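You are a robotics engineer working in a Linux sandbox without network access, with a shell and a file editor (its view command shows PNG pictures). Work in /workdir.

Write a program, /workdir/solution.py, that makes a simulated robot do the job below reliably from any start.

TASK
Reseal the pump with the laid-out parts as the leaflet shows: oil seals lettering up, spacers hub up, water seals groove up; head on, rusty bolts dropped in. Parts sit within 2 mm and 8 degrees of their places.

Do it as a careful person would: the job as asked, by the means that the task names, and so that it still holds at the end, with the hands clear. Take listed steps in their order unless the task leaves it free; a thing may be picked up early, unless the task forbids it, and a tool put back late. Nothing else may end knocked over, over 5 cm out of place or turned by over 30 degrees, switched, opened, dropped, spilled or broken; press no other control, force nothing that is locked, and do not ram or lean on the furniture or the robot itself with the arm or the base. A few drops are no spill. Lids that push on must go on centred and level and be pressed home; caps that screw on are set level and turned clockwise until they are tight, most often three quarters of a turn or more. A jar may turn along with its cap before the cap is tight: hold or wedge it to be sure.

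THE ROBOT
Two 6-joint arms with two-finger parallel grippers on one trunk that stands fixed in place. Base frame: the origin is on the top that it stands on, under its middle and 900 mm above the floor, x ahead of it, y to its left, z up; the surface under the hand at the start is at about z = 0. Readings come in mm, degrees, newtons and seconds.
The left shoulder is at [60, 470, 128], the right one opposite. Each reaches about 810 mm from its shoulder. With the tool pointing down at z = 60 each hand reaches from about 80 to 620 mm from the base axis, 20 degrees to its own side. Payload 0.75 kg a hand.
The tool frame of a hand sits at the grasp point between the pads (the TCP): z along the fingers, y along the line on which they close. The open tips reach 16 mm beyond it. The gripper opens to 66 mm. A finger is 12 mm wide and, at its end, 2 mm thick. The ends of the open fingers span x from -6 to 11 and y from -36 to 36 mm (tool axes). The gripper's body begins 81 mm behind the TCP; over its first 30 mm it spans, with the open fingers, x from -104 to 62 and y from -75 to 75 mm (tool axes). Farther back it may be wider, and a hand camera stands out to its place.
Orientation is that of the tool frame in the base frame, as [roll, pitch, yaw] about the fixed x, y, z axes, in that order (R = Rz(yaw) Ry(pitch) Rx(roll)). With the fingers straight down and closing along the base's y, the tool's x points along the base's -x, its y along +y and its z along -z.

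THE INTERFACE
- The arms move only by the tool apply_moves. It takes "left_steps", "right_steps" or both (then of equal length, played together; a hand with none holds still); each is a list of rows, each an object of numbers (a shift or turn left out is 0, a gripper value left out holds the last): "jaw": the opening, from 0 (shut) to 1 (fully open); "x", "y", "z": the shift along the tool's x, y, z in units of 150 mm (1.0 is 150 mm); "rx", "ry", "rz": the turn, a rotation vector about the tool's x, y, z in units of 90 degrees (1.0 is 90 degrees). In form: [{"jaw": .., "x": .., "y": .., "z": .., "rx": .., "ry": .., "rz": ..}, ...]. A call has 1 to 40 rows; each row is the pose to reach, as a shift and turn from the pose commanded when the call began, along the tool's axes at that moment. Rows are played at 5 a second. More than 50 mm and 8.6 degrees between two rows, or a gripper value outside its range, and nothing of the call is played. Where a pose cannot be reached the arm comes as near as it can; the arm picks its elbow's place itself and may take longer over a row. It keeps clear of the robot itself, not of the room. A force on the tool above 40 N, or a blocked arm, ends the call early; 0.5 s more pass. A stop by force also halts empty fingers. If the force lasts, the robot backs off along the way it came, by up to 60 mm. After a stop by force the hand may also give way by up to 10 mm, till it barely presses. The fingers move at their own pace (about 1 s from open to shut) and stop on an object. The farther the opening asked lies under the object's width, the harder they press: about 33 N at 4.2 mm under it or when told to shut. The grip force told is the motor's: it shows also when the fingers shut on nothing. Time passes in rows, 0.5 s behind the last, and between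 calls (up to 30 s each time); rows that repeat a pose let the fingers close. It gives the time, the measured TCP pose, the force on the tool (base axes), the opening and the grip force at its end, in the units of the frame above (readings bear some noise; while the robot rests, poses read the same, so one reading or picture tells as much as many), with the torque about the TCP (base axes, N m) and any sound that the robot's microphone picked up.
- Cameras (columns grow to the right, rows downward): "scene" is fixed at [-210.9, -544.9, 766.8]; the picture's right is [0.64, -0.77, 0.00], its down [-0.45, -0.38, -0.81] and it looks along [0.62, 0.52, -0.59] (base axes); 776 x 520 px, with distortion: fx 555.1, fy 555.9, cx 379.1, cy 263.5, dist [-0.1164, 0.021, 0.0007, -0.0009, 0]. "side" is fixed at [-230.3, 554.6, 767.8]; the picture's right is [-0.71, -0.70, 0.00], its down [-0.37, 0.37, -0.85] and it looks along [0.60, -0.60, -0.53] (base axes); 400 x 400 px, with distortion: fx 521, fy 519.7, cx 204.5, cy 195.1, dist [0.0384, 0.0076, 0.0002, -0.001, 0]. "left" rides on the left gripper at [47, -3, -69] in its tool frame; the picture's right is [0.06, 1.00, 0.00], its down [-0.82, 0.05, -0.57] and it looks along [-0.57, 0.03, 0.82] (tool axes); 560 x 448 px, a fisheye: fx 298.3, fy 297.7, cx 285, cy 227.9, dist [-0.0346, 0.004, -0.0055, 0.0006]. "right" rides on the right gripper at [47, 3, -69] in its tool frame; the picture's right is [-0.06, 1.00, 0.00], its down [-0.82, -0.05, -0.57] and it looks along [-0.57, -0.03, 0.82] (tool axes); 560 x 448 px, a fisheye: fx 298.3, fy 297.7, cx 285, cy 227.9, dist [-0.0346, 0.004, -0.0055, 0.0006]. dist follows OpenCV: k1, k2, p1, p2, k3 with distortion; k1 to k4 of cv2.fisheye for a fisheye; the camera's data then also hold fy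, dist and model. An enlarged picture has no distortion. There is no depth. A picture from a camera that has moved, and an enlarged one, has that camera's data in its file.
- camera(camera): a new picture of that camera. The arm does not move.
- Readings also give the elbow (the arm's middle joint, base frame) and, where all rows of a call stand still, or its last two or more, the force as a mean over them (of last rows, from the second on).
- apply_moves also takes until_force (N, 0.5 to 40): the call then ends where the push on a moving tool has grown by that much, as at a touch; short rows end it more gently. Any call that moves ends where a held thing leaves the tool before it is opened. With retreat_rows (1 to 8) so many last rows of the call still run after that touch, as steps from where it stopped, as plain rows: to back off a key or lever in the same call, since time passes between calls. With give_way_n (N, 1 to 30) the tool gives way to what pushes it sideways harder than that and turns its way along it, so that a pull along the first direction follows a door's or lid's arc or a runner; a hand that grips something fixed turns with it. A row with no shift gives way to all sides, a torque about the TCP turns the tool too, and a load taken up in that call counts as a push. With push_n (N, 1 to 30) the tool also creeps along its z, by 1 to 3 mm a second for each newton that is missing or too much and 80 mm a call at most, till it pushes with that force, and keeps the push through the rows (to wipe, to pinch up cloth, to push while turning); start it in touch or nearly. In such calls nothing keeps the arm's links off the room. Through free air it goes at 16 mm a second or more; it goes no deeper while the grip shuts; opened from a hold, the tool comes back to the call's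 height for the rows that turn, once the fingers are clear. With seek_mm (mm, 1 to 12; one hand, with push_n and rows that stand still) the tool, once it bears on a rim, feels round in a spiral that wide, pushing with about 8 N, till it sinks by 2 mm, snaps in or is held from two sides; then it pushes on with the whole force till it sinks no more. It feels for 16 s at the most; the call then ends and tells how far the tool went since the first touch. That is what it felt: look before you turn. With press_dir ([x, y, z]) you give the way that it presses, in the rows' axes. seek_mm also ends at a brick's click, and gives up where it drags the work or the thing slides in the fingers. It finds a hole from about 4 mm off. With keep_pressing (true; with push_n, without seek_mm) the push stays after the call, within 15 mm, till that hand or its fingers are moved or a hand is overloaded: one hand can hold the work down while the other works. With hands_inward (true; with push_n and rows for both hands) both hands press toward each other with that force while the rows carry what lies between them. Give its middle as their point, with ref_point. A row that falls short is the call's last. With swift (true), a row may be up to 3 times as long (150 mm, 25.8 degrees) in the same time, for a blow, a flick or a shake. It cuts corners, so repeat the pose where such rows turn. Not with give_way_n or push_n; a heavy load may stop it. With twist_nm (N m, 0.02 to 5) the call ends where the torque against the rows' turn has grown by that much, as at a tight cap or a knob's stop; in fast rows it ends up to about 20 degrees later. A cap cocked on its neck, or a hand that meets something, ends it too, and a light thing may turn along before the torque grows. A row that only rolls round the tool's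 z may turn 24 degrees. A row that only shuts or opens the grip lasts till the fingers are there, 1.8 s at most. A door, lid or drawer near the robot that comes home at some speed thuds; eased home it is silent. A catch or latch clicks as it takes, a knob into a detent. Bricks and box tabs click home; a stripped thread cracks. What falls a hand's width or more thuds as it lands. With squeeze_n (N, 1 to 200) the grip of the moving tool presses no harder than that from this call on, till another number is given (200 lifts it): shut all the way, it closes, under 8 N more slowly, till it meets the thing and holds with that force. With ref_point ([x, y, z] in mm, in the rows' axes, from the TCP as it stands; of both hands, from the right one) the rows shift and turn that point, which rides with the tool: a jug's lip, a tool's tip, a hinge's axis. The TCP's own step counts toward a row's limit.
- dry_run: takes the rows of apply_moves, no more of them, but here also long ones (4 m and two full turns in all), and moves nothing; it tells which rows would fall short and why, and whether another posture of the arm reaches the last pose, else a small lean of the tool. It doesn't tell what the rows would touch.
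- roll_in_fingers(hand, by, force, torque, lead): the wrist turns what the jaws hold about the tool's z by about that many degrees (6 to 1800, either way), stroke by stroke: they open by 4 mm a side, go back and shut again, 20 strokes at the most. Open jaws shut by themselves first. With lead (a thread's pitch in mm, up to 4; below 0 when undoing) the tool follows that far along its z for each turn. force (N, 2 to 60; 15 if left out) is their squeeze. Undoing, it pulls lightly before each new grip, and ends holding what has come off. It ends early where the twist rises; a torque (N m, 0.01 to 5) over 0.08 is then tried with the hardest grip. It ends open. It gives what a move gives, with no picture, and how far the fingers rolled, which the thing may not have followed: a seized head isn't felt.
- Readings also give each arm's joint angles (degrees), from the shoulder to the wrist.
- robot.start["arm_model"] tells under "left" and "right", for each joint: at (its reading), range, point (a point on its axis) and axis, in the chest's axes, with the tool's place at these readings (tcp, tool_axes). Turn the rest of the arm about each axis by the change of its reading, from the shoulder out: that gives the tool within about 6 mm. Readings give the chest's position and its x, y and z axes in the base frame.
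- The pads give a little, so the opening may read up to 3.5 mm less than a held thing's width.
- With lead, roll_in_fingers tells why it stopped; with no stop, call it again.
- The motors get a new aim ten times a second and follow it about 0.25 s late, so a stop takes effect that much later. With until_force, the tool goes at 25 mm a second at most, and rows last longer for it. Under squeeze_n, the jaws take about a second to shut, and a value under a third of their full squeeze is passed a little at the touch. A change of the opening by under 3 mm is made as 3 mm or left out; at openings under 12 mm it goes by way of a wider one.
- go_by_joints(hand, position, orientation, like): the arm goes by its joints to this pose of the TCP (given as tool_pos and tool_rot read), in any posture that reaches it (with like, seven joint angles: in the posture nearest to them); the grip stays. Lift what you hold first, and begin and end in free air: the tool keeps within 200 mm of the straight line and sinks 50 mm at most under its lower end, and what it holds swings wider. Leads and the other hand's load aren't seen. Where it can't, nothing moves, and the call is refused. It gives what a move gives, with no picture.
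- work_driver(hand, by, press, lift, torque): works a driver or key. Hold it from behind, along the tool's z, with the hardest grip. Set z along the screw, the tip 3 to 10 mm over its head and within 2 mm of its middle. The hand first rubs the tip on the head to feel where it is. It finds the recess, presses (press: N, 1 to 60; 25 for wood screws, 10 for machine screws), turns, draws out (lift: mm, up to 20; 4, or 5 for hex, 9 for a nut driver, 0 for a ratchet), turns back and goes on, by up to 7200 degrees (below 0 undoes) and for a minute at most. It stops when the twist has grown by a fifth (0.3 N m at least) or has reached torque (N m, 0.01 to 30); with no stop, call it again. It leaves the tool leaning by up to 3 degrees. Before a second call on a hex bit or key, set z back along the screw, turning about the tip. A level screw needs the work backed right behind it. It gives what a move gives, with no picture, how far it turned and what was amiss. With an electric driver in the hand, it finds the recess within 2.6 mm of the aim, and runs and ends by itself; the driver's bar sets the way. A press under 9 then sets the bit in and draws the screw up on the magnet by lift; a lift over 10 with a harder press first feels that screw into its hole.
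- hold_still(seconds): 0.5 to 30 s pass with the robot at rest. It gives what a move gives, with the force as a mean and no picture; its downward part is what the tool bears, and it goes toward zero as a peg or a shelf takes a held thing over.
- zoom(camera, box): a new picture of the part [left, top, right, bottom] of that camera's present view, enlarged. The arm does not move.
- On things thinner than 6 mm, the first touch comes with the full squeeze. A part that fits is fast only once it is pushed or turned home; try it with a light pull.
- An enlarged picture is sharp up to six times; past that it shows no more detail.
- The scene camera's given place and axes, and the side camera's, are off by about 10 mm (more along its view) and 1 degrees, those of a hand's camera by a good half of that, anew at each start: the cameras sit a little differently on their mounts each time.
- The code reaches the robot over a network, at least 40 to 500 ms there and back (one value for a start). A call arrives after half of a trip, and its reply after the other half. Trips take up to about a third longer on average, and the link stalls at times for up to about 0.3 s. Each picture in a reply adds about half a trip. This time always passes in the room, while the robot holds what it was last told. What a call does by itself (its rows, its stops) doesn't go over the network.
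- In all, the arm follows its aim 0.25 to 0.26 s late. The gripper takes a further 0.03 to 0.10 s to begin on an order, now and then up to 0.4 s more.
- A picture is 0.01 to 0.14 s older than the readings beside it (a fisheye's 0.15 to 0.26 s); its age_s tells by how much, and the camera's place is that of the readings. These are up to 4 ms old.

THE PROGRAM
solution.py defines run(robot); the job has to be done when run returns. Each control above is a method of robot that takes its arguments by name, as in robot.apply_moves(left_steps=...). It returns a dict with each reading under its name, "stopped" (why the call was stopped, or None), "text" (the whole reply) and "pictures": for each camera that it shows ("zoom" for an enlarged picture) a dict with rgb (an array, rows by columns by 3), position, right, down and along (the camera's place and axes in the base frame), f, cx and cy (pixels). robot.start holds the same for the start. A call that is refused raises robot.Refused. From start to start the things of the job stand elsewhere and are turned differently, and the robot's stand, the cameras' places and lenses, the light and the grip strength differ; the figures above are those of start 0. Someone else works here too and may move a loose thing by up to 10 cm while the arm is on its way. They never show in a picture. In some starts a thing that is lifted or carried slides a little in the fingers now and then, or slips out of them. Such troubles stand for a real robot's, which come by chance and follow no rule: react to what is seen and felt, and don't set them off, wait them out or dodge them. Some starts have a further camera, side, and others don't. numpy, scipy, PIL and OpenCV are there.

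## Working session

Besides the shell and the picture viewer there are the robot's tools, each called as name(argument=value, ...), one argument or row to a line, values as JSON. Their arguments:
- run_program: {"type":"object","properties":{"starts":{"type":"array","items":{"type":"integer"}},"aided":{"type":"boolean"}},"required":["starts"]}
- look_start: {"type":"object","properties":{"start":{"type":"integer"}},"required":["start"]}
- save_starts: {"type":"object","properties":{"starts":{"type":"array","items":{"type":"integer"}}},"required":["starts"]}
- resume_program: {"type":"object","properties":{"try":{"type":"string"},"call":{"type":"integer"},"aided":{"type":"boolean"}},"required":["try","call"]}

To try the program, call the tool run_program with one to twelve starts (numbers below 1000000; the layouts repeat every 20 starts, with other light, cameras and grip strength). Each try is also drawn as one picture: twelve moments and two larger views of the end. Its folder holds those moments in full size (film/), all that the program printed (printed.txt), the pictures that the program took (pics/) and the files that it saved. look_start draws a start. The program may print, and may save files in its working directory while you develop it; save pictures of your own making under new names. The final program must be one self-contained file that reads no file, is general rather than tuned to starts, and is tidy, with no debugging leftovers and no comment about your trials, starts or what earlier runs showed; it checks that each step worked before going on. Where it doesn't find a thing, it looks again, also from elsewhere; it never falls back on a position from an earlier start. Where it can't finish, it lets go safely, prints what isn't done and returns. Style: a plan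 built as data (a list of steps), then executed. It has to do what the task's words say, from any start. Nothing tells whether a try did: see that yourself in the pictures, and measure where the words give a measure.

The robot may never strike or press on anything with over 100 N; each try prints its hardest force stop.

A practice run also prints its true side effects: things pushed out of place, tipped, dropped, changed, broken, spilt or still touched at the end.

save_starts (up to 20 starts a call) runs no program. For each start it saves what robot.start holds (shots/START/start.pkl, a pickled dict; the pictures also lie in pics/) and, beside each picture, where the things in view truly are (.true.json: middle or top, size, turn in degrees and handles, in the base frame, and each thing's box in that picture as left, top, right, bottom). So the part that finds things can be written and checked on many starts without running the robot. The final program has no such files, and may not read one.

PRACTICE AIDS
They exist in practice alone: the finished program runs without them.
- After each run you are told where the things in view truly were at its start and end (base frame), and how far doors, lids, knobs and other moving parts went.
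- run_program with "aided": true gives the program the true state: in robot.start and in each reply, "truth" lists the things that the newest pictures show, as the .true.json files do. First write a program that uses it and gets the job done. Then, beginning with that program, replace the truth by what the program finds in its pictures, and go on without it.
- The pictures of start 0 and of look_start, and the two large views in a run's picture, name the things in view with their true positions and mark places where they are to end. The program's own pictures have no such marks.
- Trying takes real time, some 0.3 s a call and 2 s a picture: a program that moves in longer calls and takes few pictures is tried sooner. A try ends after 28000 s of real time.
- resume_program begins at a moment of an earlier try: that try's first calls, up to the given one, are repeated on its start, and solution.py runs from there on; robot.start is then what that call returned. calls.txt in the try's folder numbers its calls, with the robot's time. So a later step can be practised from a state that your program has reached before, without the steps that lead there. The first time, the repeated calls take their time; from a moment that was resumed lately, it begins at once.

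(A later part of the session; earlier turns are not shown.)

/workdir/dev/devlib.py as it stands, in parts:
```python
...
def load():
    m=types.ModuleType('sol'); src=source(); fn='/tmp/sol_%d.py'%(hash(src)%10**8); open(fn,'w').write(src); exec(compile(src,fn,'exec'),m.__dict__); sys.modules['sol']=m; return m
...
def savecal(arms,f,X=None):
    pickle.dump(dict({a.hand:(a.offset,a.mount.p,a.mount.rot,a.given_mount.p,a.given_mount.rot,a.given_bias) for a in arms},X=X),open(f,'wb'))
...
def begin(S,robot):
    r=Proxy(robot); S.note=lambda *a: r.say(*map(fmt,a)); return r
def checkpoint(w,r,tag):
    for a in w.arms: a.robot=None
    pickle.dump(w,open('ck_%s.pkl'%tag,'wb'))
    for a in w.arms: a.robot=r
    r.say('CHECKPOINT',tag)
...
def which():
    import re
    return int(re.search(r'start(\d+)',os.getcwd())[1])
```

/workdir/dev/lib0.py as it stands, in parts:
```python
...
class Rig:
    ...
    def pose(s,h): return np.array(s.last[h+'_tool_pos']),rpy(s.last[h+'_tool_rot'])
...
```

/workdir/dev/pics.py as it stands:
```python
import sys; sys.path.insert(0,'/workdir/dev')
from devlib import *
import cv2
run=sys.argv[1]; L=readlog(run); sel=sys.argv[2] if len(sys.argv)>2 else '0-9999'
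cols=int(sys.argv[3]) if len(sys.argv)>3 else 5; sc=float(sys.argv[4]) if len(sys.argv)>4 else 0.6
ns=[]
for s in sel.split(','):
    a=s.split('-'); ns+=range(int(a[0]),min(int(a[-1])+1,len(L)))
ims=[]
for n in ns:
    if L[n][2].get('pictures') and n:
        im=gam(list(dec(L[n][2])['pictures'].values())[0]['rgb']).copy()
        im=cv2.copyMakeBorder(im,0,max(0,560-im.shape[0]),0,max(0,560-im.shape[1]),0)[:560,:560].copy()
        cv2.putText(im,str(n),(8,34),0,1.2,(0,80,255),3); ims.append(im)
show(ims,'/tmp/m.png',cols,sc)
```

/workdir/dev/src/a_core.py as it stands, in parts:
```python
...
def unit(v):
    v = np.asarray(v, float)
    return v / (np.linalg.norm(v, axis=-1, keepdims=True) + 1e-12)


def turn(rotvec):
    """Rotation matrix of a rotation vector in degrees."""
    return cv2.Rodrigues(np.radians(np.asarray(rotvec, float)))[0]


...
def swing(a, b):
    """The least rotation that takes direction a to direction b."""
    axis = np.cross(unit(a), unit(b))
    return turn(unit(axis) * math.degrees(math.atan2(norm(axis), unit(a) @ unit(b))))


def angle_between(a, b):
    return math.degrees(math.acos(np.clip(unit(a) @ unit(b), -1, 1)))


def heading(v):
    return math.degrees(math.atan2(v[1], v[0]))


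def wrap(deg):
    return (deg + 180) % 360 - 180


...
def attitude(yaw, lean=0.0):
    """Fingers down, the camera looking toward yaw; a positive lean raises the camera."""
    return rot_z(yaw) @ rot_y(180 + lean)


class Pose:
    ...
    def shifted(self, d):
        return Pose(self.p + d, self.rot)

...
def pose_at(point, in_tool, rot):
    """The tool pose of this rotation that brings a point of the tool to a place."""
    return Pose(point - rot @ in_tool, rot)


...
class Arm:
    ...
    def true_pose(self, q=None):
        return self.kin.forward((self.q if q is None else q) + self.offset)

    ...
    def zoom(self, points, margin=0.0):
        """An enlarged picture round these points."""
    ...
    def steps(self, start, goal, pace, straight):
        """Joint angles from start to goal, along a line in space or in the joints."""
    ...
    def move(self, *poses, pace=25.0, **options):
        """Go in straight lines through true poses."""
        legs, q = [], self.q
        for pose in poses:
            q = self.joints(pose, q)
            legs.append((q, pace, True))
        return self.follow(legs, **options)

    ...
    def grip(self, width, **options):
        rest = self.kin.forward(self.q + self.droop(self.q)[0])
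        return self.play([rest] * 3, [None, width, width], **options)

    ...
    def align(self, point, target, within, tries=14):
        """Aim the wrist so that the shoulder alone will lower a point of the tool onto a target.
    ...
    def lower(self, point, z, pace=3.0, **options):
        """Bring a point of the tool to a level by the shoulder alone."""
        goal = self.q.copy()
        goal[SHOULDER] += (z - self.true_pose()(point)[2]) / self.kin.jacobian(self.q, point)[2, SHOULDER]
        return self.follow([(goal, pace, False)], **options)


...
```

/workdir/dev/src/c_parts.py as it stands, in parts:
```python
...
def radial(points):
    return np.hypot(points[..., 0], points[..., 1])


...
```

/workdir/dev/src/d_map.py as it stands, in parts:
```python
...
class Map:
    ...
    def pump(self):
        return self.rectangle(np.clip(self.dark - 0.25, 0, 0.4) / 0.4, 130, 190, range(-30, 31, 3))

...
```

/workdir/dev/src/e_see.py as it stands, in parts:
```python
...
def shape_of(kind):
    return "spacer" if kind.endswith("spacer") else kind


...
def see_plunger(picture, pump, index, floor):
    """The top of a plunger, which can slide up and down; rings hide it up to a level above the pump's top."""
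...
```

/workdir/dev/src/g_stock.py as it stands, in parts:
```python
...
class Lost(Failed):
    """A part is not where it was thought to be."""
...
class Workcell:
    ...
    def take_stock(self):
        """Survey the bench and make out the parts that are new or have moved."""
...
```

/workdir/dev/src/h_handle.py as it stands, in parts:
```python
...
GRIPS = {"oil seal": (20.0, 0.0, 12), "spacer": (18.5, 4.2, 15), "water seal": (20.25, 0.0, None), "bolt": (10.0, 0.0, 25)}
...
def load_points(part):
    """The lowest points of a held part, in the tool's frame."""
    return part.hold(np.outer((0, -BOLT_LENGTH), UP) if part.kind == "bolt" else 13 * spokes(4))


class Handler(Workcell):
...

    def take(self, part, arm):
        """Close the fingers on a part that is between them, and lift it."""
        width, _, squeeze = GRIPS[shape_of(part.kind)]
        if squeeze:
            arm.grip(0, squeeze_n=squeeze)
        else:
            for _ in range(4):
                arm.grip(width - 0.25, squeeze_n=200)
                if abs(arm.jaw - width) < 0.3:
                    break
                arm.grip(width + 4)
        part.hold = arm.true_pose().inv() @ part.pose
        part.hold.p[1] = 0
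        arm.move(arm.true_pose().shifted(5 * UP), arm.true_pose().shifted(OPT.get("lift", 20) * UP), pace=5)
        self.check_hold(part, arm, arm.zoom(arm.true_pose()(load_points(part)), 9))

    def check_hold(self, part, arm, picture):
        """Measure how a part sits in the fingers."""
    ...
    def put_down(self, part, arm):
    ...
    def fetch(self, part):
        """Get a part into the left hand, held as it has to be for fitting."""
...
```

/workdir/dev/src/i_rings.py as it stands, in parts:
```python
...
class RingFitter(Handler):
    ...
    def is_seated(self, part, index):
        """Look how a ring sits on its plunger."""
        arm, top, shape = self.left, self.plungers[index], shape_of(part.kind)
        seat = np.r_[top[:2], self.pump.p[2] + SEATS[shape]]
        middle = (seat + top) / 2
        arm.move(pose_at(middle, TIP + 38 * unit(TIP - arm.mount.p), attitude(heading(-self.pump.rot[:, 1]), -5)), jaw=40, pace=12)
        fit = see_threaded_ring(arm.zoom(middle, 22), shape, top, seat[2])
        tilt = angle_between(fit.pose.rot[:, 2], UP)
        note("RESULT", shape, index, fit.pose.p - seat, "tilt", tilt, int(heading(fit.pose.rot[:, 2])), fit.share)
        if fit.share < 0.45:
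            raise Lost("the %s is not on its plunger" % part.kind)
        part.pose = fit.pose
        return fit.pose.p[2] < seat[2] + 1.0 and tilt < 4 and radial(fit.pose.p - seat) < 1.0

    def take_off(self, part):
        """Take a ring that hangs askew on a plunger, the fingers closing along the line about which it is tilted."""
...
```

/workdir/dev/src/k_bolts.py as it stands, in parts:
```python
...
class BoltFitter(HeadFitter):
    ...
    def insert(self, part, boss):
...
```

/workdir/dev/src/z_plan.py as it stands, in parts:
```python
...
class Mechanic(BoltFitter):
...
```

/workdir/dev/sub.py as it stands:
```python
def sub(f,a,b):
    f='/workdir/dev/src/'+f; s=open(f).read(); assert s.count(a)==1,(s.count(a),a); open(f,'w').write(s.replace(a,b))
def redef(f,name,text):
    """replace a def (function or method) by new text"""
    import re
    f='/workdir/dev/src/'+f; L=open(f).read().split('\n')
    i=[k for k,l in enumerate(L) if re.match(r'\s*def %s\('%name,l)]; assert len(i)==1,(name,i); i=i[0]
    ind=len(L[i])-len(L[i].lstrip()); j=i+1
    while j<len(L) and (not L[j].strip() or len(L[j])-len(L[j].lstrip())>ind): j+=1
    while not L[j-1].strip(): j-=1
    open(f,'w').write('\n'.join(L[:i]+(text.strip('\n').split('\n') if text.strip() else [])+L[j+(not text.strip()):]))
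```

View /workdir/start0/pics/000_scene.png

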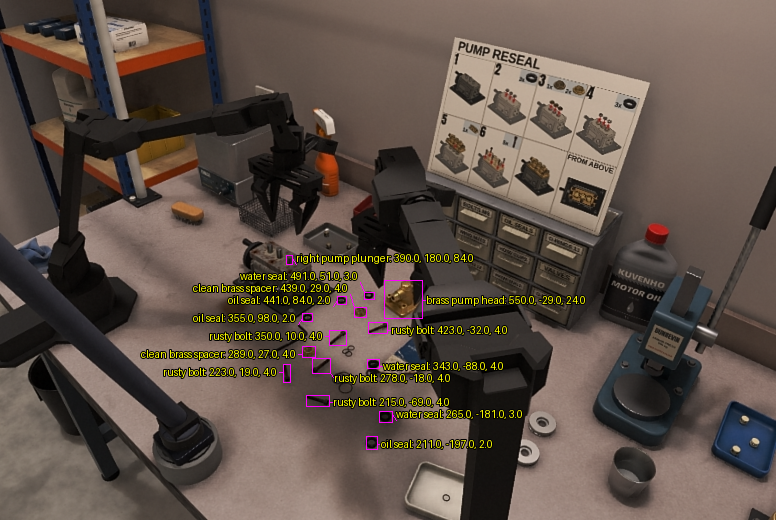

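```bash
cd /workdir; ls runs | tr '\n' ' '; echo; grep -H -i "water" runs/*/out.txt | grep -v -E "inspect|stock|fetch|relocate" | cut -c1-200 | tail -60
```

```text
002_start0 003_start0 004_start0 004_start1 005_start0 006_start0 006_start1 006_start14 006_start8 007_start0 008_start0 009_start0 009_start1 010_start0 010_start1 010_start8 011_start0 012_start0 013_start0 013_start1 013_start14 013_start8 014_start0 014_start1 014_start8 015_start8 016_start8 017_start8 018_start0 018_start8 019_start8 020_start10 020_start2 020_start3 020_start4 020_start5 020_start6 020_start7 020_start9 021_start11 021_start12 021_start13 021_start15 021_start16 021_start17 021_start18 021_start19 022_start0 022_start12 023_start12 023_start16 023_start17 024_start12 024_start16 024_start17 025_start0 025_start1 025_start10 025_start11 025_start14 025_start4 025_start8 
runs/012_start0/out.txt:[175] RESULT water seal [1. 0. 0.] end [ 1.53  0.33 -2.57] tilt 5.7 slid [-0.12  0.09 -0.49]
runs/012_start0/out.txt:[182] RESULT water seal [-1.  0.  0.] end [ 0.15  0.59 -5.54] tilt 2.0 slid [-0.2  -0.12  0.13]
runs/012_start0/out.txt:[188] RESULT water seal [0. 1. 0.] end [-0.2   1.01 -4.  ] tilt 4.8 slid [-0.26  0.24 -1.  ]
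runs/012_start0/out.txt:[196] RESULT water seal [ 0. -1.  0.] end [ 0.69  0.08 -2.42] tilt 3.1 slid [-0.44  0.11 -0.83]
runs/012_start0/out.txt:[203] RESULT water seal [0. 0. 1.] end [ 0.51 -0.24 -4.16] tilt 0.8 slid [ 0.04 -0.01 -0.03]
runs/012_start0/out.txt:[209] RESULT water seal [ 0.  0. -1.] end [ 0.27 -0.32 -5.66] tilt 1.1 slid [-0.06 -0.01 -0.  ]
runs/012_start0/out.txt:[216] RESULT water seal [0. 0. 0.] end [ 0.17 -0.11 -6.35] tilt 1.0 slid [-0.2  -0.01  0.21]
runs/014_start0/out.txt:[13] ==== water seal [343. -88.   2.]
runs/014_start0/out.txt:[15] water seal -60 -10
runs/014_start0/out.txt:[17] water seal -30 -25
runs/014_start0/out.txt:[19] water seal -20 -40
runs/014_start1/out.txt:[9] ==== water seal [365.  61.   2.]
runs/014_start1/out.txt:[11] water seal -60 10
runs/014_start1/out.txt:[13] water seal -60 -10
runs/014_start1/out.txt:[15] water seal -30 -25
runs/014_start1/out.txt:[17] water seal -20 -40
runs/022_start0/out.txt:[221] ===== water seal 0
runs/022_start0/out.txt:[230] hold water seal [ 5.34  0.62 18.54] [-0.98  0.62  0.09] 1.38 0.74 jaw 20.60
runs/022_start0/out.txt:[232] hold water seal [ 5.35  0.63 18.56] [0.01 0.01 0.02] 0.27 0.80 jaw 20.60
runs/022_start0/out.txt:[241] on plunger water seal 0 [-0.24  0.01 -0.57] 0.03 0.96 top [-0.17 -0.5  -0.02] 0.77
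runs/022_start0/out.txt:[241] ===== water seal 1
runs/022_start0/out.txt:[249] hold water seal [ 5.79  0.48 18.92] [-0.04  0.48 -0.1 ] 1.33 0.77 jaw 20.70
runs/022_start0/out.txt:[262] hold water seal [ 3.48  0.56 16.29] [ 0.47  0.56 -0.22] 1.04 0.79 jaw 20.70
runs/022_start0/out.txt:[264] hold water seal [ 3.55  0.54 16.4 ] [ 0.07 -0.01  0.1 ] 0.67 0.64 jaw 20.70
runs/022_start0/out.txt:[274] on plunger water seal 1 [ 0.62  0.68 -0.6 ] 2.82 0.45 top [ 0.49  3.28 -0.05] 0.57
runs/022_start0/out.txt:[274] ===== water seal 2
runs/022_start0/out.txt:[282] hold water seal [ 5.04  0.12 16.7 ] [0.84 0.12 0.67] 9.95 0.05 jaw 20.70
runs/023_start16/out.txt:[545] hold water seal [ 4.21  0.64 18.35] [-1.09  0.64  1.19] 2.17 0.93 jaw 20.30
runs/023_start16/out.txt:[547] hold water seal [ 4.21  0.63 18.43] [-0.   -0.01  0.07] 0.09 0.95 jaw 20.30
runs/023_start16/out.txt:[557] RESULT water seal straight end [ 0.87 -0.11 -1.55] z0 13.13 ring 10.89 tilt 3.35 0.43 plunger 13.99 0.71
runs/023_start16/out.txt:[579] hold water seal [ 3.06 -1.14 17.21] [-0.4  -0.61 -0.21] 1.42 0.08 jaw 19.10
runs/024_start12/out.txt:[96] hold water seal [ 1.19  0.73 17.09] [-1.66  0.73  0.89] 2.13 0.72 jaw 20.10
runs/024_start12/out.txt:[98] hold water seal [ 0.9   0.84 17.52] [-0.29  0.11  0.43] 0.79 0.78 jaw 20.10
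runs/024_start12/out.txt:[119] hold water seal [ 0.43  0.82 17.61] [-2.41  0.82  1.04] 15.23 0.50 jaw 20.50
runs/024_start12/out.txt:[134] hold water seal [ 0.17  0.62 17.53] [-2.13  0.62  1.52] 3.05 0.90 jaw 20.10
runs/024_start12/out.txt:[136] hold water seal [ 0.15  0.6  17.62] [-0.02 -0.01  0.09] 0.34 0.80 jaw 20.10
runs/024_start12/out.txt:[152] hold water seal [ 2.92 -0.32 15.39] [ 0.47 -0.32  0.23] 4.01 0.05 jaw 20.10
runs/024_start12/out.txt:[152] RESULT lost the water seal is not in the fingers
runs/024_start16/out.txt:[340] hold water seal [ 5.22 -0.13 18.49] [ 0.5  -0.13 -0.09] 3.18 0.07 jaw 23.90
runs/024_start16/out.txt:[340] RESULT lost the water seal is not in the fingers
runs/024_start16/out.txt:[349] hold water seal [ 3.13  0.39 18.4 ] [-1.18  0.39  1.43] 2.50 0.85 jaw 20.20
runs/024_start16/out.txt:[351] hold water seal [ 3.29  0.39 18.23] [ 0.17  0.   -0.17] 0.38 0.83 jaw 20.20
runs/024_start16/out.txt:[371] hold water seal [ 2.36  0.49 15.87] [-0.    0.49  0.04] 0.65 0.81 jaw 20.50
runs/024_start16/out.txt:[389] hold water seal [ 6.82 -0.14 22.38] [ 0.68 -0.14 -0.17] 8.20 0.08 jaw 24.70
runs/024_start16/out.txt:[389] RESULT lost the water seal is not in the fingers
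runs/024_start16/out.txt:[399] hold water seal [ 4.16  0.41 18.7 ] [-1.21  0.41  1.36] 2.31 0.95 jaw 20.20
runs/024_start16/out.txt:[401] hold water seal [ 4.09  0.38 18.93] [-0.08 -0.03  0.22] 0.11 0.83 jaw 20.20
runs/024_start16/out.txt:[419] hold water seal [ 2.51  0.49 15.67] [-0.13  0.49 -0.46] 2.52 0.82 jaw 20.50
runs/024_start16/out.txt:[433] hold water seal [ 2.48  0.41 19.14] [-0.97  0.41  2.04] 3.13 0.86 jaw 20.20
runs/024_start16/out.txt:[435] hold water seal [ 2.32  0.4  19.47] [-0.16 -0.01  0.33] 0.46 0.82 jaw 20.20
runs/024_start16/out.txt:[459] hold water seal [ 2.69  0.01 15.38] [ 0.19  0.01 -0.26] 1.00 0.16 jaw 24.60
runs/024_start16/out.txt:[459] RESULT lost the water seal is not in the fingers
runs/024_start17/out.txt:[342] hold water seal [ 1.38  0.52 18.33] [-1.11  0.52  0.87] 2.16 0.76 jaw 20.00
runs/024_start17/out.txt:[344] hold water seal [ 0.87  0.65 18.95] [-0.51  0.13  0.63] 1.39 0.82 jaw 20.00
runs/024_start17/out.txt:[358] hold water seal [ 3.37  0.01 16.4 ] [-0.08  0.01 -0.02] 1.89 0.05 jaw 20.00
runs/024_start17/out.txt:[358] RESULT lost the water seal is not in the fingers
runs/025_start4/out.txt:[260] hold water seal [ 2.3   0.58 18.45] [-1.2   0.58  2.36] 2.08 0.85 jaw 20.00
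runs/025_start4/out.txt:[262] hold water seal [ 1.97  0.63 18.94] [-0.33  0.05  0.49] 0.56 0.87 jaw 20.00
runs/025_start4/out.txt:[270] RESULT water seal 1 [-0.46  0.23  6.74] tilt 13.07 4 0.82
runs/025_start4/out.txt:[282] hold water seal [ 3.04 -0.41 16.31] [ 0.22 -0.41 -0.45] 8.78 0.12 jaw 24.60
```

```bash
cd /workdir; python dev/pics.py 025_start4 255-290 4 0.7
```

```text
(no output)
```

View /tmp/m.png

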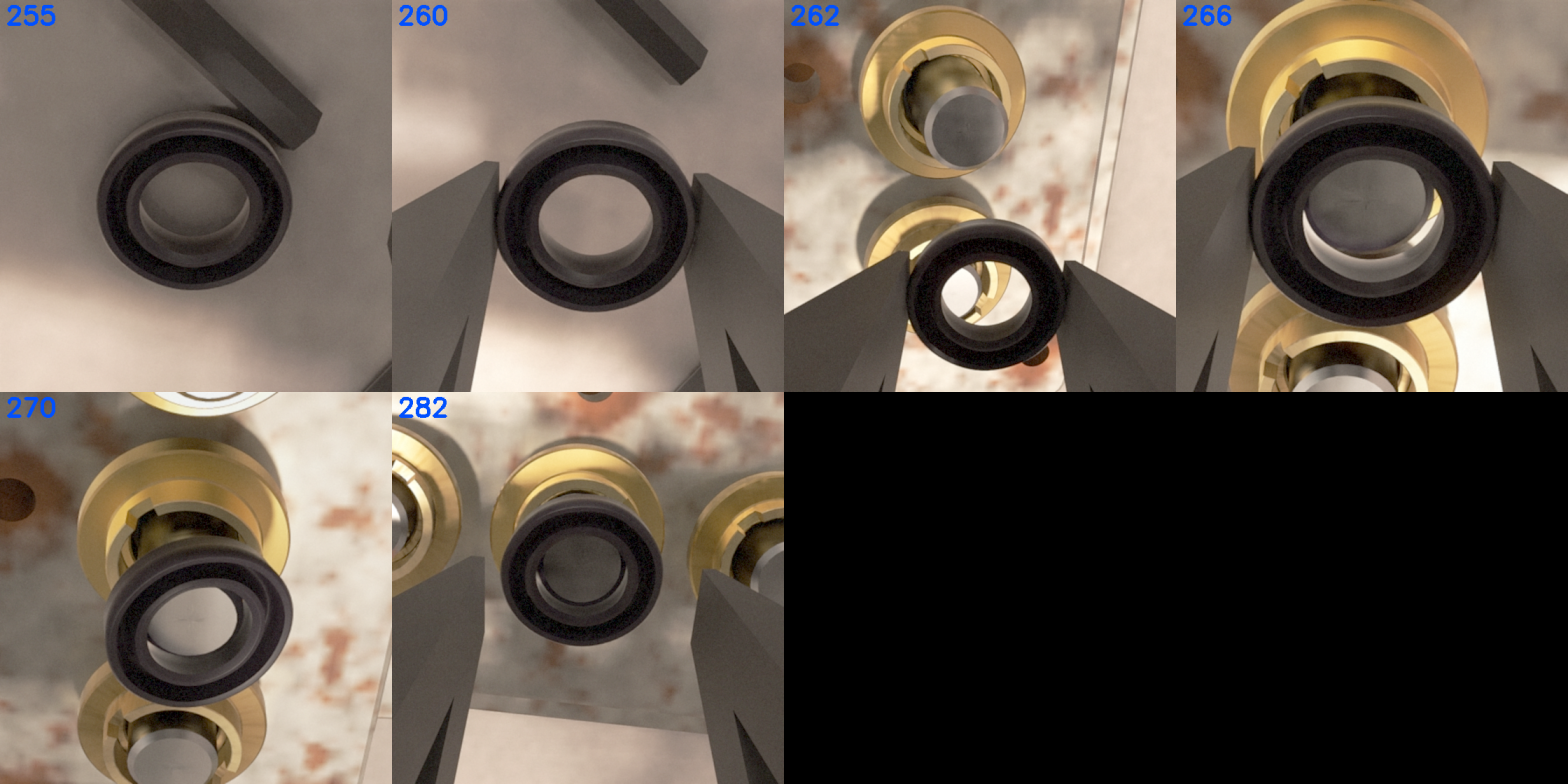

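```bash
cd /workdir; sed -n '/===== water seal 0/,$p' runs/022_start0/out.txt | cut -c1-200; cat runs/022_start0/solution.py | head -70
```

```text
[221] ===== water seal 0
[221] fetch water seal [491.36  48.68  -1.08] [3.00 -60 -20] [3.00 left -60 -20]
[223] relocate water seal [491.59  48.76  -1.38] [ 0.24  0.08 -0.3 ] 0.24 0.93
[227] down [ 0.99 -0.19  0.65] -60 -20
[230] hold water seal [ 5.34  0.62 18.54] [-0.98  0.62  0.09] 1.38 0.74 jaw 20.60
[232] hold water seal [ 5.35  0.63 18.56] [0.01 0.01 0.02] 0.27 0.80 jaw 20.60
[232] plunger 0 [-0.31  0.01  0.05] 0.91 [0.08 0.31 0.51]
[236] hooked [-0.5   0.11 -1.3 ]
[241] on plunger water seal 0 [-0.24  0.01 -0.57] 0.03 0.96 top [-0.17 -0.5  -0.02] 0.77
[241] CHECKPOINT 7
[241] ===== water seal 1
[241] fetch water seal [343.21 -90.64   1.45] [54.87 -100 -20] [12.20 right 40 -10]
[244] relocate water seal [343.99 -90.18   1.56] [0.78 0.46 0.11] 10.96 0.84
[246] down [1.03 0.64 1.86] 40 -10
[249] hold water seal [ 5.79  0.48 18.92] [-0.04  0.48 -0.1 ] 1.33 0.77 jaw 20.70
[251] put down [161.41   8.15  -2.13] [2.56 3.73 2.01]
[253] fetch water seal [161.41   8.15  -2.13] [0.00 -160 0] [0.00 left -160 0]
[256] relocate water seal [159.92   6.05   0.79] [-1.49 -2.1   2.93] 0.54 0.96
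[259] down [-0.61 -0.56  0.36] -160 0
[262] hold water seal [ 3.48  0.56 16.29] [ 0.47  0.56 -0.22] 1.04 0.79 jaw 20.70
[264] hold water seal [ 3.55  0.54 16.4 ] [ 0.07 -0.01  0.1 ] 0.67 0.64 jaw 20.70
[264] plunger 1 [-1.03 -1.2   0.05] 0.80 [0.09 0.08 0.66]
[269] hooked [ 0.68  0.95 -6.1 ]
[274] on plunger water seal 1 [ 0.62  0.68 -0.6 ] 2.82 0.45 top [ 0.49  3.28 -0.05] 0.57
[274] CHECKPOINT 8
[274] ===== water seal 2
[274] fetch water seal [ 265.96 -182.72    0.03] None [0.00 right -30 0]
[277] relocate water seal [ 266.97 -183.09    0.  ] [ 1.01 -0.38 -0.03] 0.32 0.98
[279] down [ 0.36 -0.68 -0.07] -30 0
[282] hold water seal [ 5.04  0.12 16.7 ] [0.84 0.12 0.67] 9.95 0.05 jaw 20.70
import sys; sys.path.insert(0,'/workdir/dev')
from devlib import *
S=load(); S.OPT={}
def run(robot):
    r=begin(S,robot); w=S.Mechanic(r)
    try: w.take_stock()
    finally: savecal(w.arms,'cal.pkl')
    checkpoint(w,r,0)
    for i,(act,kind,idx) in enumerate(S.PLAN):
        part=min([p for p in w.parts if p.kind==kind and not p.fitted],key=lambda p:S.radial(p.middle-w.pump.p))
        S.note('=====',kind,idx); act(w,part,idx); checkpoint(w,r,i+1)
```

```bash
cd /workdir; grep -l "seek_mm" dev/*.py runs/*/solution.py; cat dev/exp7.py; grep -h RESULT runs/023*/out.txt runs/024*/out.txt | cut -c1-150 | grep -v lost | head -120
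```

```text
import sys; sys.path.insert(0,'/workdir/dev')
from devlib import *
S=load(); S.OPT={}
from sol import *
note=lambda *a: S.note(*a)
VAR={'short':[(2,2.2,22),(-1.0,-0.3,22),(-0.8,-1.5,11),(-0.4,-2,2)],
 'hinge':[(2.5,3.5,30),(2.2,0.9,30),(-2,0.7,30),(-2,-0.5,15),(-1.5,-1.8,0)],
 'over':[(2.5,3.5,26),(2.2,0.6,26),(-2,0.4,26),(-2,-0.8,10),(-1.5,-1.8,-5),(-0.5,-2.3,-2)]}
def look(w,shape,index):
    arm,top=w.left,w.plungers[index]; seat=w.pump.p[2]
    rot=attitude(heading(-w.pump.rot[:,1]),-5); middle=np.r_[top[:2],(seat+top[2])/2]
    arm.move(pose_at(middle,TIP+38*unit(TIP-arm.mount.p),rot),jaw=40,pace=12)
    pic=arm.zoom(middle,22); f=see_threaded_ring(pic,shape,top,seat); g=see_plunger(pic,w.pump,index,0)
    return f,g
def trial(w,part,index,var):
    arm,shape,ahead=w.left,shape_of(part.kind),-w.pump.rot[:,1]
    def ring_at(forward,up,tilt):
        rot=attitude(heading(ahead),math.degrees(math.asin(part.hold.rot[0,2])))
        rot=turn(np.cross(UP,ahead)*tilt)@swing(rot@part.hold.rot[:,2],UP)@rot
        return pose_at(w.plungers[index]+forward*ahead+up*UP,part.hold.p,rot)
    w.go(arm,ring_at(15,16,11),load=load_points(part))
    pic=arm.zoom([w.plungers[index],arm.true_pose()(part.hold.p)],15); w.check_hold(part,arm,pic)
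    f=see_plunger(pic,w.pump,index,0); w.plungers[index]=top=f.pose.p; z0=w.pump.inv()(top)[2]
    path=[ring_at(*v) for v in VAR[var]]; T=VAR[var][0][2]
    arm.move(ring_at(2,13,T),ring_at(2,9,T),pace=6); arm.align(part.hold.p,path[0](part.hold.p),0.6,6); arm.move(*path,pace=1.5)
    end=arm.true_pose()(part.hold.p)-top
    pic=arm.zoom(top,17); f=see_held_ring(pic,shape,part.hold); ax=f.pose.rot[:,2]; pre=(math.degrees(ax@ahead),f.share,f.pose.p-top)
    arm.grip(arm.jaw+6,squeeze_n=200); part.hold=None; arm.move(arm.true_pose().shifted(10*UP),pace=5)
    f,g=look(w,shape,index); z=f.pose.p[2]-w.pump.p[2]; ax=f.pose.rot[:,2]
    note('RESULT',shape[:3],var,'OK  ' if z<2 else 'HANG','end',end,'z0',z0,'pre',pre,'ring',z,'tilt',angle_between(ax,UP),int(heading(ax)),f.share,'plunger',w.pump.inv()(g.pose.p)[2] if z<2 else '-')
    part.pose=f.pose
    if z<2: rot=attitude(heading(ahead)); part.pose=Pose(f.pose.p,LEVEL); S.OPT['lift']=32
    else:
        yaw=min((heading(ax),heading(-ax)),key=lambda y:abs(wrap(y+50))); rot=swing(UP,ax)@attitude(yaw,0)
        if angle_between(ax,UP)>15: rot=swing(UP,unit(ax+UP))@attitude(yaw,0)
    base=part.pose.p; goal=pose_at(base-0.5*UP,TIP+0.6*EY,rot)
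    arm.move(goal.shifted(28*UP),goal.shifted(10*UP),jaw=28,pace=10); arm.align(TIP,goal(TIP),0.5,6); arm.lower(TIP,goal(TIP)[2])
    w.take(part,arm); S.OPT['lift']=20; w.put_down(part,arm)
def run(robot):
    r=begin(S,robot); w=S.Mechanic(r)
    try: w.take_stock()
    finally: savecal(w.arms,'cal.pkl')
    checkpoint(w,r,0)
    for kind,count in (('oil seal',9),('water seal',9)):
        for i in range(count):
            part=min([p for p in w.parts if p.kind==kind],key=lambda p:S.radial(p.middle-w.pump.p))
            var=list(VAR)[(i+which())%3]
            try: w.fetch(part); trial(w,part,1+(i//3)%2,var)
            except S.Lost as e:
                note('RESULT lost',e); w.left.grip(40,squeeze_n=200); part.hold=None
                if S.radial(part.pose.p-w.pump.p)<60: return
[91] RESULT oil seal straight end [ 1.01 -0.46  0.51] z0 21.68 ring 16.87 tilt 1.10 0.46 plunger 22.42 0.63
[90] RESULT oil seal straight end [-0.25 -0.13 -0.24] z0 20.52 ring 17.97 tilt 0.44 0.39 plunger 21.03 0.86
[131] RESULT oil seal short end [ 0.13 -0.45 -1.29] z0 13.06 ring -0.96 tilt 0.48 0.92 plunger 14.50 0.80
[160] RESULT oil seal half end [-0.19 -0.58 -0.93] z0 12.86 ring 10.87 tilt 6.98 0.44 plunger 18.75 0.64
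[211] RESULT oil seal straight end [-0.28 -0.09 -0.35] z0 16.51 ring -0.84 tilt 0.60 1.00 plunger 18.23 0.85
[239] RESULT oil seal short end [ 0.2  -0.39 -2.19] z0 16.84 ring -0.70 tilt 0.70 1.00 plunger 17.31 0.83
[272] RESULT oil seal half end [ 0.08 -0.77 -0.92] z0 16.26 ring 12.16 tilt 0.25 0.58 plunger 22.49 0.68
[315] RESULT oil seal straight end [ 0.77 -0.62  0.25] z0 13.55 ring 11.00 tilt 3.84 0.54 plunger 20.28 0.70
[354] RESULT oil seal short end [ 0.46 -0.76 -1.13] z0 13.01 ring 10.68 tilt 9.71 0.85 plunger 18.86 0.62
[397] RESULT oil seal half end [ 0.16 -0.71 -1.01] z0 13.00 ring 11.16 tilt 11.17 0.81 plunger 17.31 0.68
[444] RESULT oil seal straight end [ 0.32 -0.3  -0.11] z0 13.69 ring -0.86 tilt 0.69 1.00 plunger 15.09 0.82
[471] RESULT oil seal short end [ 0.02 -0.29 -2.07] z0 13.19 ring 0.19 tilt 0.88 1.00 plunger 14.14 0.80
[509] RESULT oil seal half end [ 0.14 -0.53 -1.15] z0 13.26 ring 10.60 tilt 6.26 0.47 plunger 17.94 0.67
[557] RESULT water seal straight end [ 0.87 -0.11 -1.55] z0 13.13 ring 10.89 tilt 3.35 0.43 plunger 13.99 0.71
[82] RESULT oil seal straight end [ 0.3  -0.46 -0.39] z0 20.31 ring 16.80 tilt 6.13 0.86 plunger 22.52 0.58
[119] RESULT oil seal short end [-0.29 -0.19 -1.24] z0 22.05 ring -0.74 tilt 0.66 1.00 plunger 21.64 0.87
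[151] RESULT oil seal half end [ 0.19 -0.51  0.61] z0 21.99 ring 19.83 tilt 7.36 0.54 plunger 22.33 0.64
[105] RESULT wat short HANG end [ 0.35  0.7  -1.4 ] z0 21.08 pre [-1.11 0.71 [ 0.31  0.68 -1.91]] ring 18.51 tilt 40.19 86 0.80 plunger -
[145] RESULT wat hinge OK   end [ 0.67  2.57 -1.33] z0 20.43 pre [-11.40 0.80 [ 0.69  2.09 -0.68]] ring 0.26 tilt 0.23 -54 0.10 plunger 20.82
[80] RESULT oil hinge OK   end [ 0.13 -0.68 -0.89] z0 20.61 pre [2.78 0.68 [ 0.12 -0.47 -0.93]] ring -1.36 tilt 2.44 -91 0.94 plunger 21.48
[110] RESULT oil over OK   end [ 0.13 -0.5  -1.5 ] z0 21.25 pre [-1.44 0.67 [ 0.19 -0.64 -1.55]] ring -1.30 tilt 2.35 -88 0.91 plunger 22.08
[137] RESULT oil short OK   end [ 0.09 -0.27 -1.38] z0 21.38 pre [5.21 0.62 [ 0.33 -0.31 -1.71]] ring -1.26 tilt 2.15 -91 0.94 plunger 22.42
[170] RESULT oil hinge OK   end [ 0.2  -0.59 -1.49] z0 17.12 pre [3.01 0.65 [ 0.36 -0.58 -2.06]] ring -1.41 tilt 2.41 -93 0.91 plunger 17.50
[201] RESULT oil over OK   end [ 0.07 -0.28 -2.47] z0 17.50 pre [3.98 0.61 [ 0.   -0.03 -2.54]] ring -1.15 tilt 2.28 -89 0.91 plunger 17.89
[233] RESULT oil short HANG end [ 0.43 -0.57 -1.86] z0 17.62 pre [5.37 0.61 [ 0.31 -0.2  -2.31]] ring 14.64 tilt 5.25 -96 0.79 plunger -
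[265] RESULT oil hinge OK   end [ 0.33 -0.41 -0.45] z0 21.03 pre [3.08 0.62 [-0.06 -0.2  -1.15]] ring -0.87 tilt 2.08 -92 0.91 plunger 22.75
[290] RESULT oil over OK   end [ 0.02 -0.24 -1.4 ] z0 21.18 pre [2.29 0.62 [ 0.18 -0.31 -1.87]] ring -0.64 tilt 2.71 82 0.69 plunger 22.10
[316] RESULT oil short HANG end [-0.14 -1.05  0.18] z0 14.07 pre [2.08 0.75 [-0.19 -1.46  0.02]] ring 11.64 tilt 17.81 -89 0.69 plunger -
[360] RESULT wat over HANG end [ 0.35  0.25 -1.7 ] z0 14.35 pre [-3.96 0.68 [ 0.51  0.54 -0.52]] ring 12.96 tilt 16.76 100 0.79 plunger -
[410] RESULT wat hinge HANG end [ 0.3   0.62 -0.87] z0 17.35 pre [2.31 0.47 [0.25 1.41 0.35]] ring 16.11 tilt 46.75 87 0.88 plunger -
[442] RESULT wat over HANG end [-0.02  1.11 -2.79] z0 17.19 pre [-10.51 0.74 [-0.06  1.71  0.41]] ring 16.27 tilt 32.61 88 0.79 plunger -
[83] RESULT oil over HANG end [-0.55 -0.54 -2.5 ] z0 20.56 pre [1.06 0.50 [-0.44 -0.28 -2.48]] ring 17.07 tilt 4.14 -156 1.00 plunger -
[115] RESULT oil short HANG end [-0.11 -0.94 -1.06] z0 21.66 pre [1.33 0.66 [ 0.14 -1.06 -1.11]] ring 18.80 tilt 19.80 -67 0.88 plunger -
[143] RESULT oil hinge OK   end [-0.18  0.04 -1.58] z0 21.01 pre [3.45 0.58 [-0.2  -0.31 -2.15]] ring -1.16 tilt 2.72 -86 0.88 plunger 21.17
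[176] RESULT oil over OK   end [-0.15 -0.29 -2.7 ] z0 17.23 pre [-0.66 0.53 [-0.39 -0.17 -2.96]] ring -1.45 tilt 3.14 -77 0.89 plunger 18.23
[203] RESULT oil short HANG end [ 0.07 -0.53 -1.23] z0 21.70 pre [5.58 0.60 [-0.02  0.04 -1.62]] ring 17.87 tilt 7.28 -80 1.00 plunger -
[234] RESULT oil hinge OK   end [-0.18 -0.46 -1.06] z0 21.84 pre [3.54 0.60 [-0.16 -0.12 -1.57]] ring -1.33 tilt 3.01 -81 0.86 plunger 22.35
[267] RESULT oil over OK   end [-0.63 -0.21 -2.65] z0 16.37 pre [1.24 0.59 [-0.57  0.08 -2.83]] ring -0.44 tilt 3.31 106 0.68 plunger 19.44
[295] RESULT oil short OK   end [-0.49 -0.55 -1.85] z0 21.74 pre [7.30 0.55 [-0.21 -0.31 -2.11]] ring -1.10 tilt 3.33 -80 0.89 plunger 21.83
[323] RESULT oil hinge OK   end [-0.45 -0.09 -1.55] z0 21.93 pre [3.37 0.55 [-0.12  0.1  -1.95]] ring -0.64 tilt 4.31 93 0.81 plunger 21.83
[352] RESULT wat over HANG end [ 0.19  2.73 -2.18] z0 21.92 pre [-6.71 0.77 [ 0.35  2.03 -2.44]] ring 19.11 tilt 1.16 158 0.11 plunger -
```

```bash
cd /workdir; cp -r dev/src dev/src_025; cat > /tmp/e.py <<'EOF'
import sys; sys.path.insert(0,'/workdir/dev')
from sub import *
redef('h_handle.py','take','''
    def take(self, part, arm):
        """Close the fingers on a part that is between them, and lift it."""
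        width, _, squeeze = GRIPS[shape_of(part.kind)]
        arm.grip(0 if squeeze else OPT.get("ask", width), squeeze_n=squeeze or 200)
        note("grip", arm.jaw, arm.reading[arm.hand + "_gripper_force"])
        part.hold = arm.true_pose().inv() @ part.pose
        part.hold.p[1] = 0
        arm.move(arm.true_pose().shifted(5 * UP), arm.true_pose().shifted(20 * UP), pace=5)
        self.check_hold(part, arm, arm.zoom(arm.true_pose()(load_points(part)), 9))
''')
sub('i_rings.py','''        return fit.pose.p[2] < seat[2] + 1.0 and tilt < 4 and radial(fit.pose.p - seat) < 1.0
''','''        if top[2] - seat[2] > 4:
            return fit.pose.p[2] < seat[2] + 1.2
        return fit.pose.p[2] < seat[2] + 1.0 and tilt < 3.5 and radial(fit.pose.p - seat) < 0.9
''')
EOF
python /tmp/e.py
cat > dev/exp9.py <<'EOF'
import sys; sys.path.insert(0,'/workdir/dev')
from devlib import *
S=load(); S.OPT=OPT={}
from sol import *
note=lambda *a: S.note(*a)
def hinge(shape,depth,drag=2.0):
    T=float(np.clip(5.6*depth-4,6,30)); s=T/30
    return [(2.5,3.5,T),(2.2,0.9*s,T),(-drag,0.7*s-(1-s)*1.2,T),(-drag,-0.5-(1-s),T/2),(-0.75*drag,-1.8-(1-s)*0.7,0)]
def nearest(w,kind): return min([p for p in w.parts if p.kind==kind and not p.fitted],key=lambda p:S.radial(p.middle-w.left.kin.shoulder))
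def retrying(w,f,kind,*a):
    for _ in range(3):
        try: return f(nearest(w,kind),*a)
        except (S.Lost,ValueError) as e:
            note('RESULT lost',e); w.active.load=0; w.active.grip(40,squeeze_n=200)
            for p in w.parts: p.hold=None
            w.active.move(w.active.true_pose().shifted(20*UP)); w.take_stock()
def place(w,part,index,var):
    arm,shape,ahead=w.left,'water seal',-w.pump.rot[:,1]
    low=ahead if var=='fb' else -w.pump.rot[:,0]
    def ring_at(toward,up,tilt):
        rot=attitude(heading(ahead),math.degrees(math.asin(part.hold.rot[0,2])))
        rot=turn(np.cross(UP,low)*tilt)@swing(rot@part.hold.rot[:,2],UP)@rot
        return pose_at(w.plungers[index]+toward*low+up*UP,part.hold.p,rot)
    w.go(arm,ring_at(0,16,11 if var!='lay' else 0).shifted(16*ahead),load=load_points(part))
    pic=arm.zoom([w.plungers[index],arm.true_pose()(part.hold.p)],15); w.check_hold(part,arm,pic)
    f=see_plunger(pic,w.pump,index,12.7)
    if f.share>0.3: w.plungers[index]=f.pose.p
    depth=w.plungers[index,2]-w.pump.p[2]-12.7
    T=float(np.clip(5.6*depth-4,5,18)); s=T/18
    if var=='fb': steps,after=hinge(shape,depth,1.5),[]
    if var=='side': steps,after=[(2,3,T),(1.8,0.3*s-0.6*(1-s),T),(-1.5,-0.9,T),(-1.5,-1.8,0)],[(-4.5,-1.8,0),(-4.5,-0.5,0)]
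    if var=='early': steps,after=[(2,3,T),(1.8,0.3*s-0.6*(1-s),T),(-1.0,-0.9,T)],[(-4,-0.9,T),(-4.5,-1.2,0),(-4.5,-1.2,-4)]
    if var=='lay': steps,after=[(0.8,3,0),(0.8,-1.2,0)],[(-4.5,-1.2,0),(-4.5,0,0)]
    path=[ring_at(*st) for st in steps]
    arm.move(ring_at(steps[0][0],13,steps[0][2]),ring_at(steps[0][0],8,steps[0][2]),pace=6)
    arm.align(part.hold.p,path[0](part.hold.p),0.5,8); arm.move(*path,pace=1.5)
    end=arm.true_pose()(part.hold.p)-w.plungers[index]; jaw=arm.jaw
    arm.zoom(w.plungers[index],17)
    arm.grip(arm.jaw+4.5,squeeze_n=200)
    if after:
        arm.zoom(w.plungers[index],17); arm.move(*[ring_at(*st) for st in after],pace=1.2); 
        note('pushed',arm.true_pose()(part.hold.p)-w.plungers[index],arm.jaw); arm.zoom(w.plungers[index],17)
        arm.move(ring_at(0,after[-1][1],0),pace=2,jaw=arm.jaw+4)
    part.hold=None; arm.move(arm.true_pose().shifted(10*UP),pace=5)
    return 'depth %.1f jaw %.1f end %s'%(depth,jaw,end)
def nudge(w,part,index,rise):
    arm,top=w.left,w.plungers[index]; ax=part.pose.rot[:,2]
    low=unit((ax*10+(part.pose.p-top))*[1,1,0]); h=heading(-w.pump.rot[:,1])
    yaw=min(heading(low)+90,heading(low)-90,key=lambda y:abs(wrap(y-h-30))); rot=attitude(yaw)
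    at=lambda t,z: pose_at(top+t*low+z*UP,TIP+0.6*EY,rot)
    arm.move(at(1.5,24),at(1.5,8),jaw=26,pace=10); arm.align(TIP,at(1.5,-4)(TIP),0.7,4); arm.lower(TIP,top[2]-4)
    arm.zoom(top,17)
    arm.move(at(-4.5,-4),at(-4.5,-4+rise),pace=1.2); arm.zoom(top,17); arm.move(at(0,-4+rise),at(0,10),pace=4)
def state(w,part,index):
    d=part.pose.p-np.r_[w.plungers[index,:2],w.pump.p[2]+12.7]; ax=part.pose.rot[:,2]
    return '%s tilt %.0f to %.0f'%(np.round(d,1),angle_between(ax,UP),heading(ax))
def run(robot):
    r=begin(S,robot); w=S.Mechanic(r)
    try: w.take_stock()
    finally: savecal(w.arms,'cal.pkl')
    OPT['path']=hinge
    for i in range(3): retrying(w,w.fit_ring,'oil seal',i)
    for i in range(3): retrying(w,w.fit_ring,SPACERS[i],i)
    checkpoint(w,r,1); part=None; lost=0
    for n in range(16):
        var=('fb','side','early','lay')[(n+which())%4]; index=(1,2,0)[n%3]; OPT['ask']=20.5 if var=='fb' else 20.0
        try:
            if part is None or part.hold is None:
                if part is None: part=nearest(w,'water seal')
                for k in range(3):
                    try: w.fetch(part); break
                    except S.Lost as e: note('TRIAL pickfail',OPT['ask'],w.active.jaw,e); part.hold=None; OPT['ask']-=0.3
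                else: raise S.Lost('pick')
            info=place(w,part,index,var); ok=w.is_seated(part,index); note('TRIAL',var,index,'OK  ' if ok else 'HANG',state(w,part,index),info)
            for k in range(3):
                if ok or angle_between(part.pose.rot[:,2],UP)>40: break
                rise=(1.5,0,-1.5)[(n//4+k)%3]; nudge(w,part,index,rise); ok=w.is_seated(part,index); note('TRIAL   nudge',rise,'OK  ' if ok else 'HANG',state(w,part,index))
            OPT['ask']=19.6
            for k in range(3):
                try: w.take_off(part); break
                except S.Lost: part.hold=None; note('TRIAL   takeoff failed'); w.is_seated(part,index); OPT['ask']-=1
            else: raise S.Lost('take off')
            w.put_down(part,w.left)
        except S.Lost as e:
            note('TRIAL lost',e); w.active.grip(40,squeeze_n=200); w.parts.remove(part); part=None; lost+=1; w.active.move(w.active.true_pose().shifted(20*UP))
            if lost==3: return
EOF
cp dev/exp9.py solution.py; python -c "import solution"
```

```text
(no output)
```

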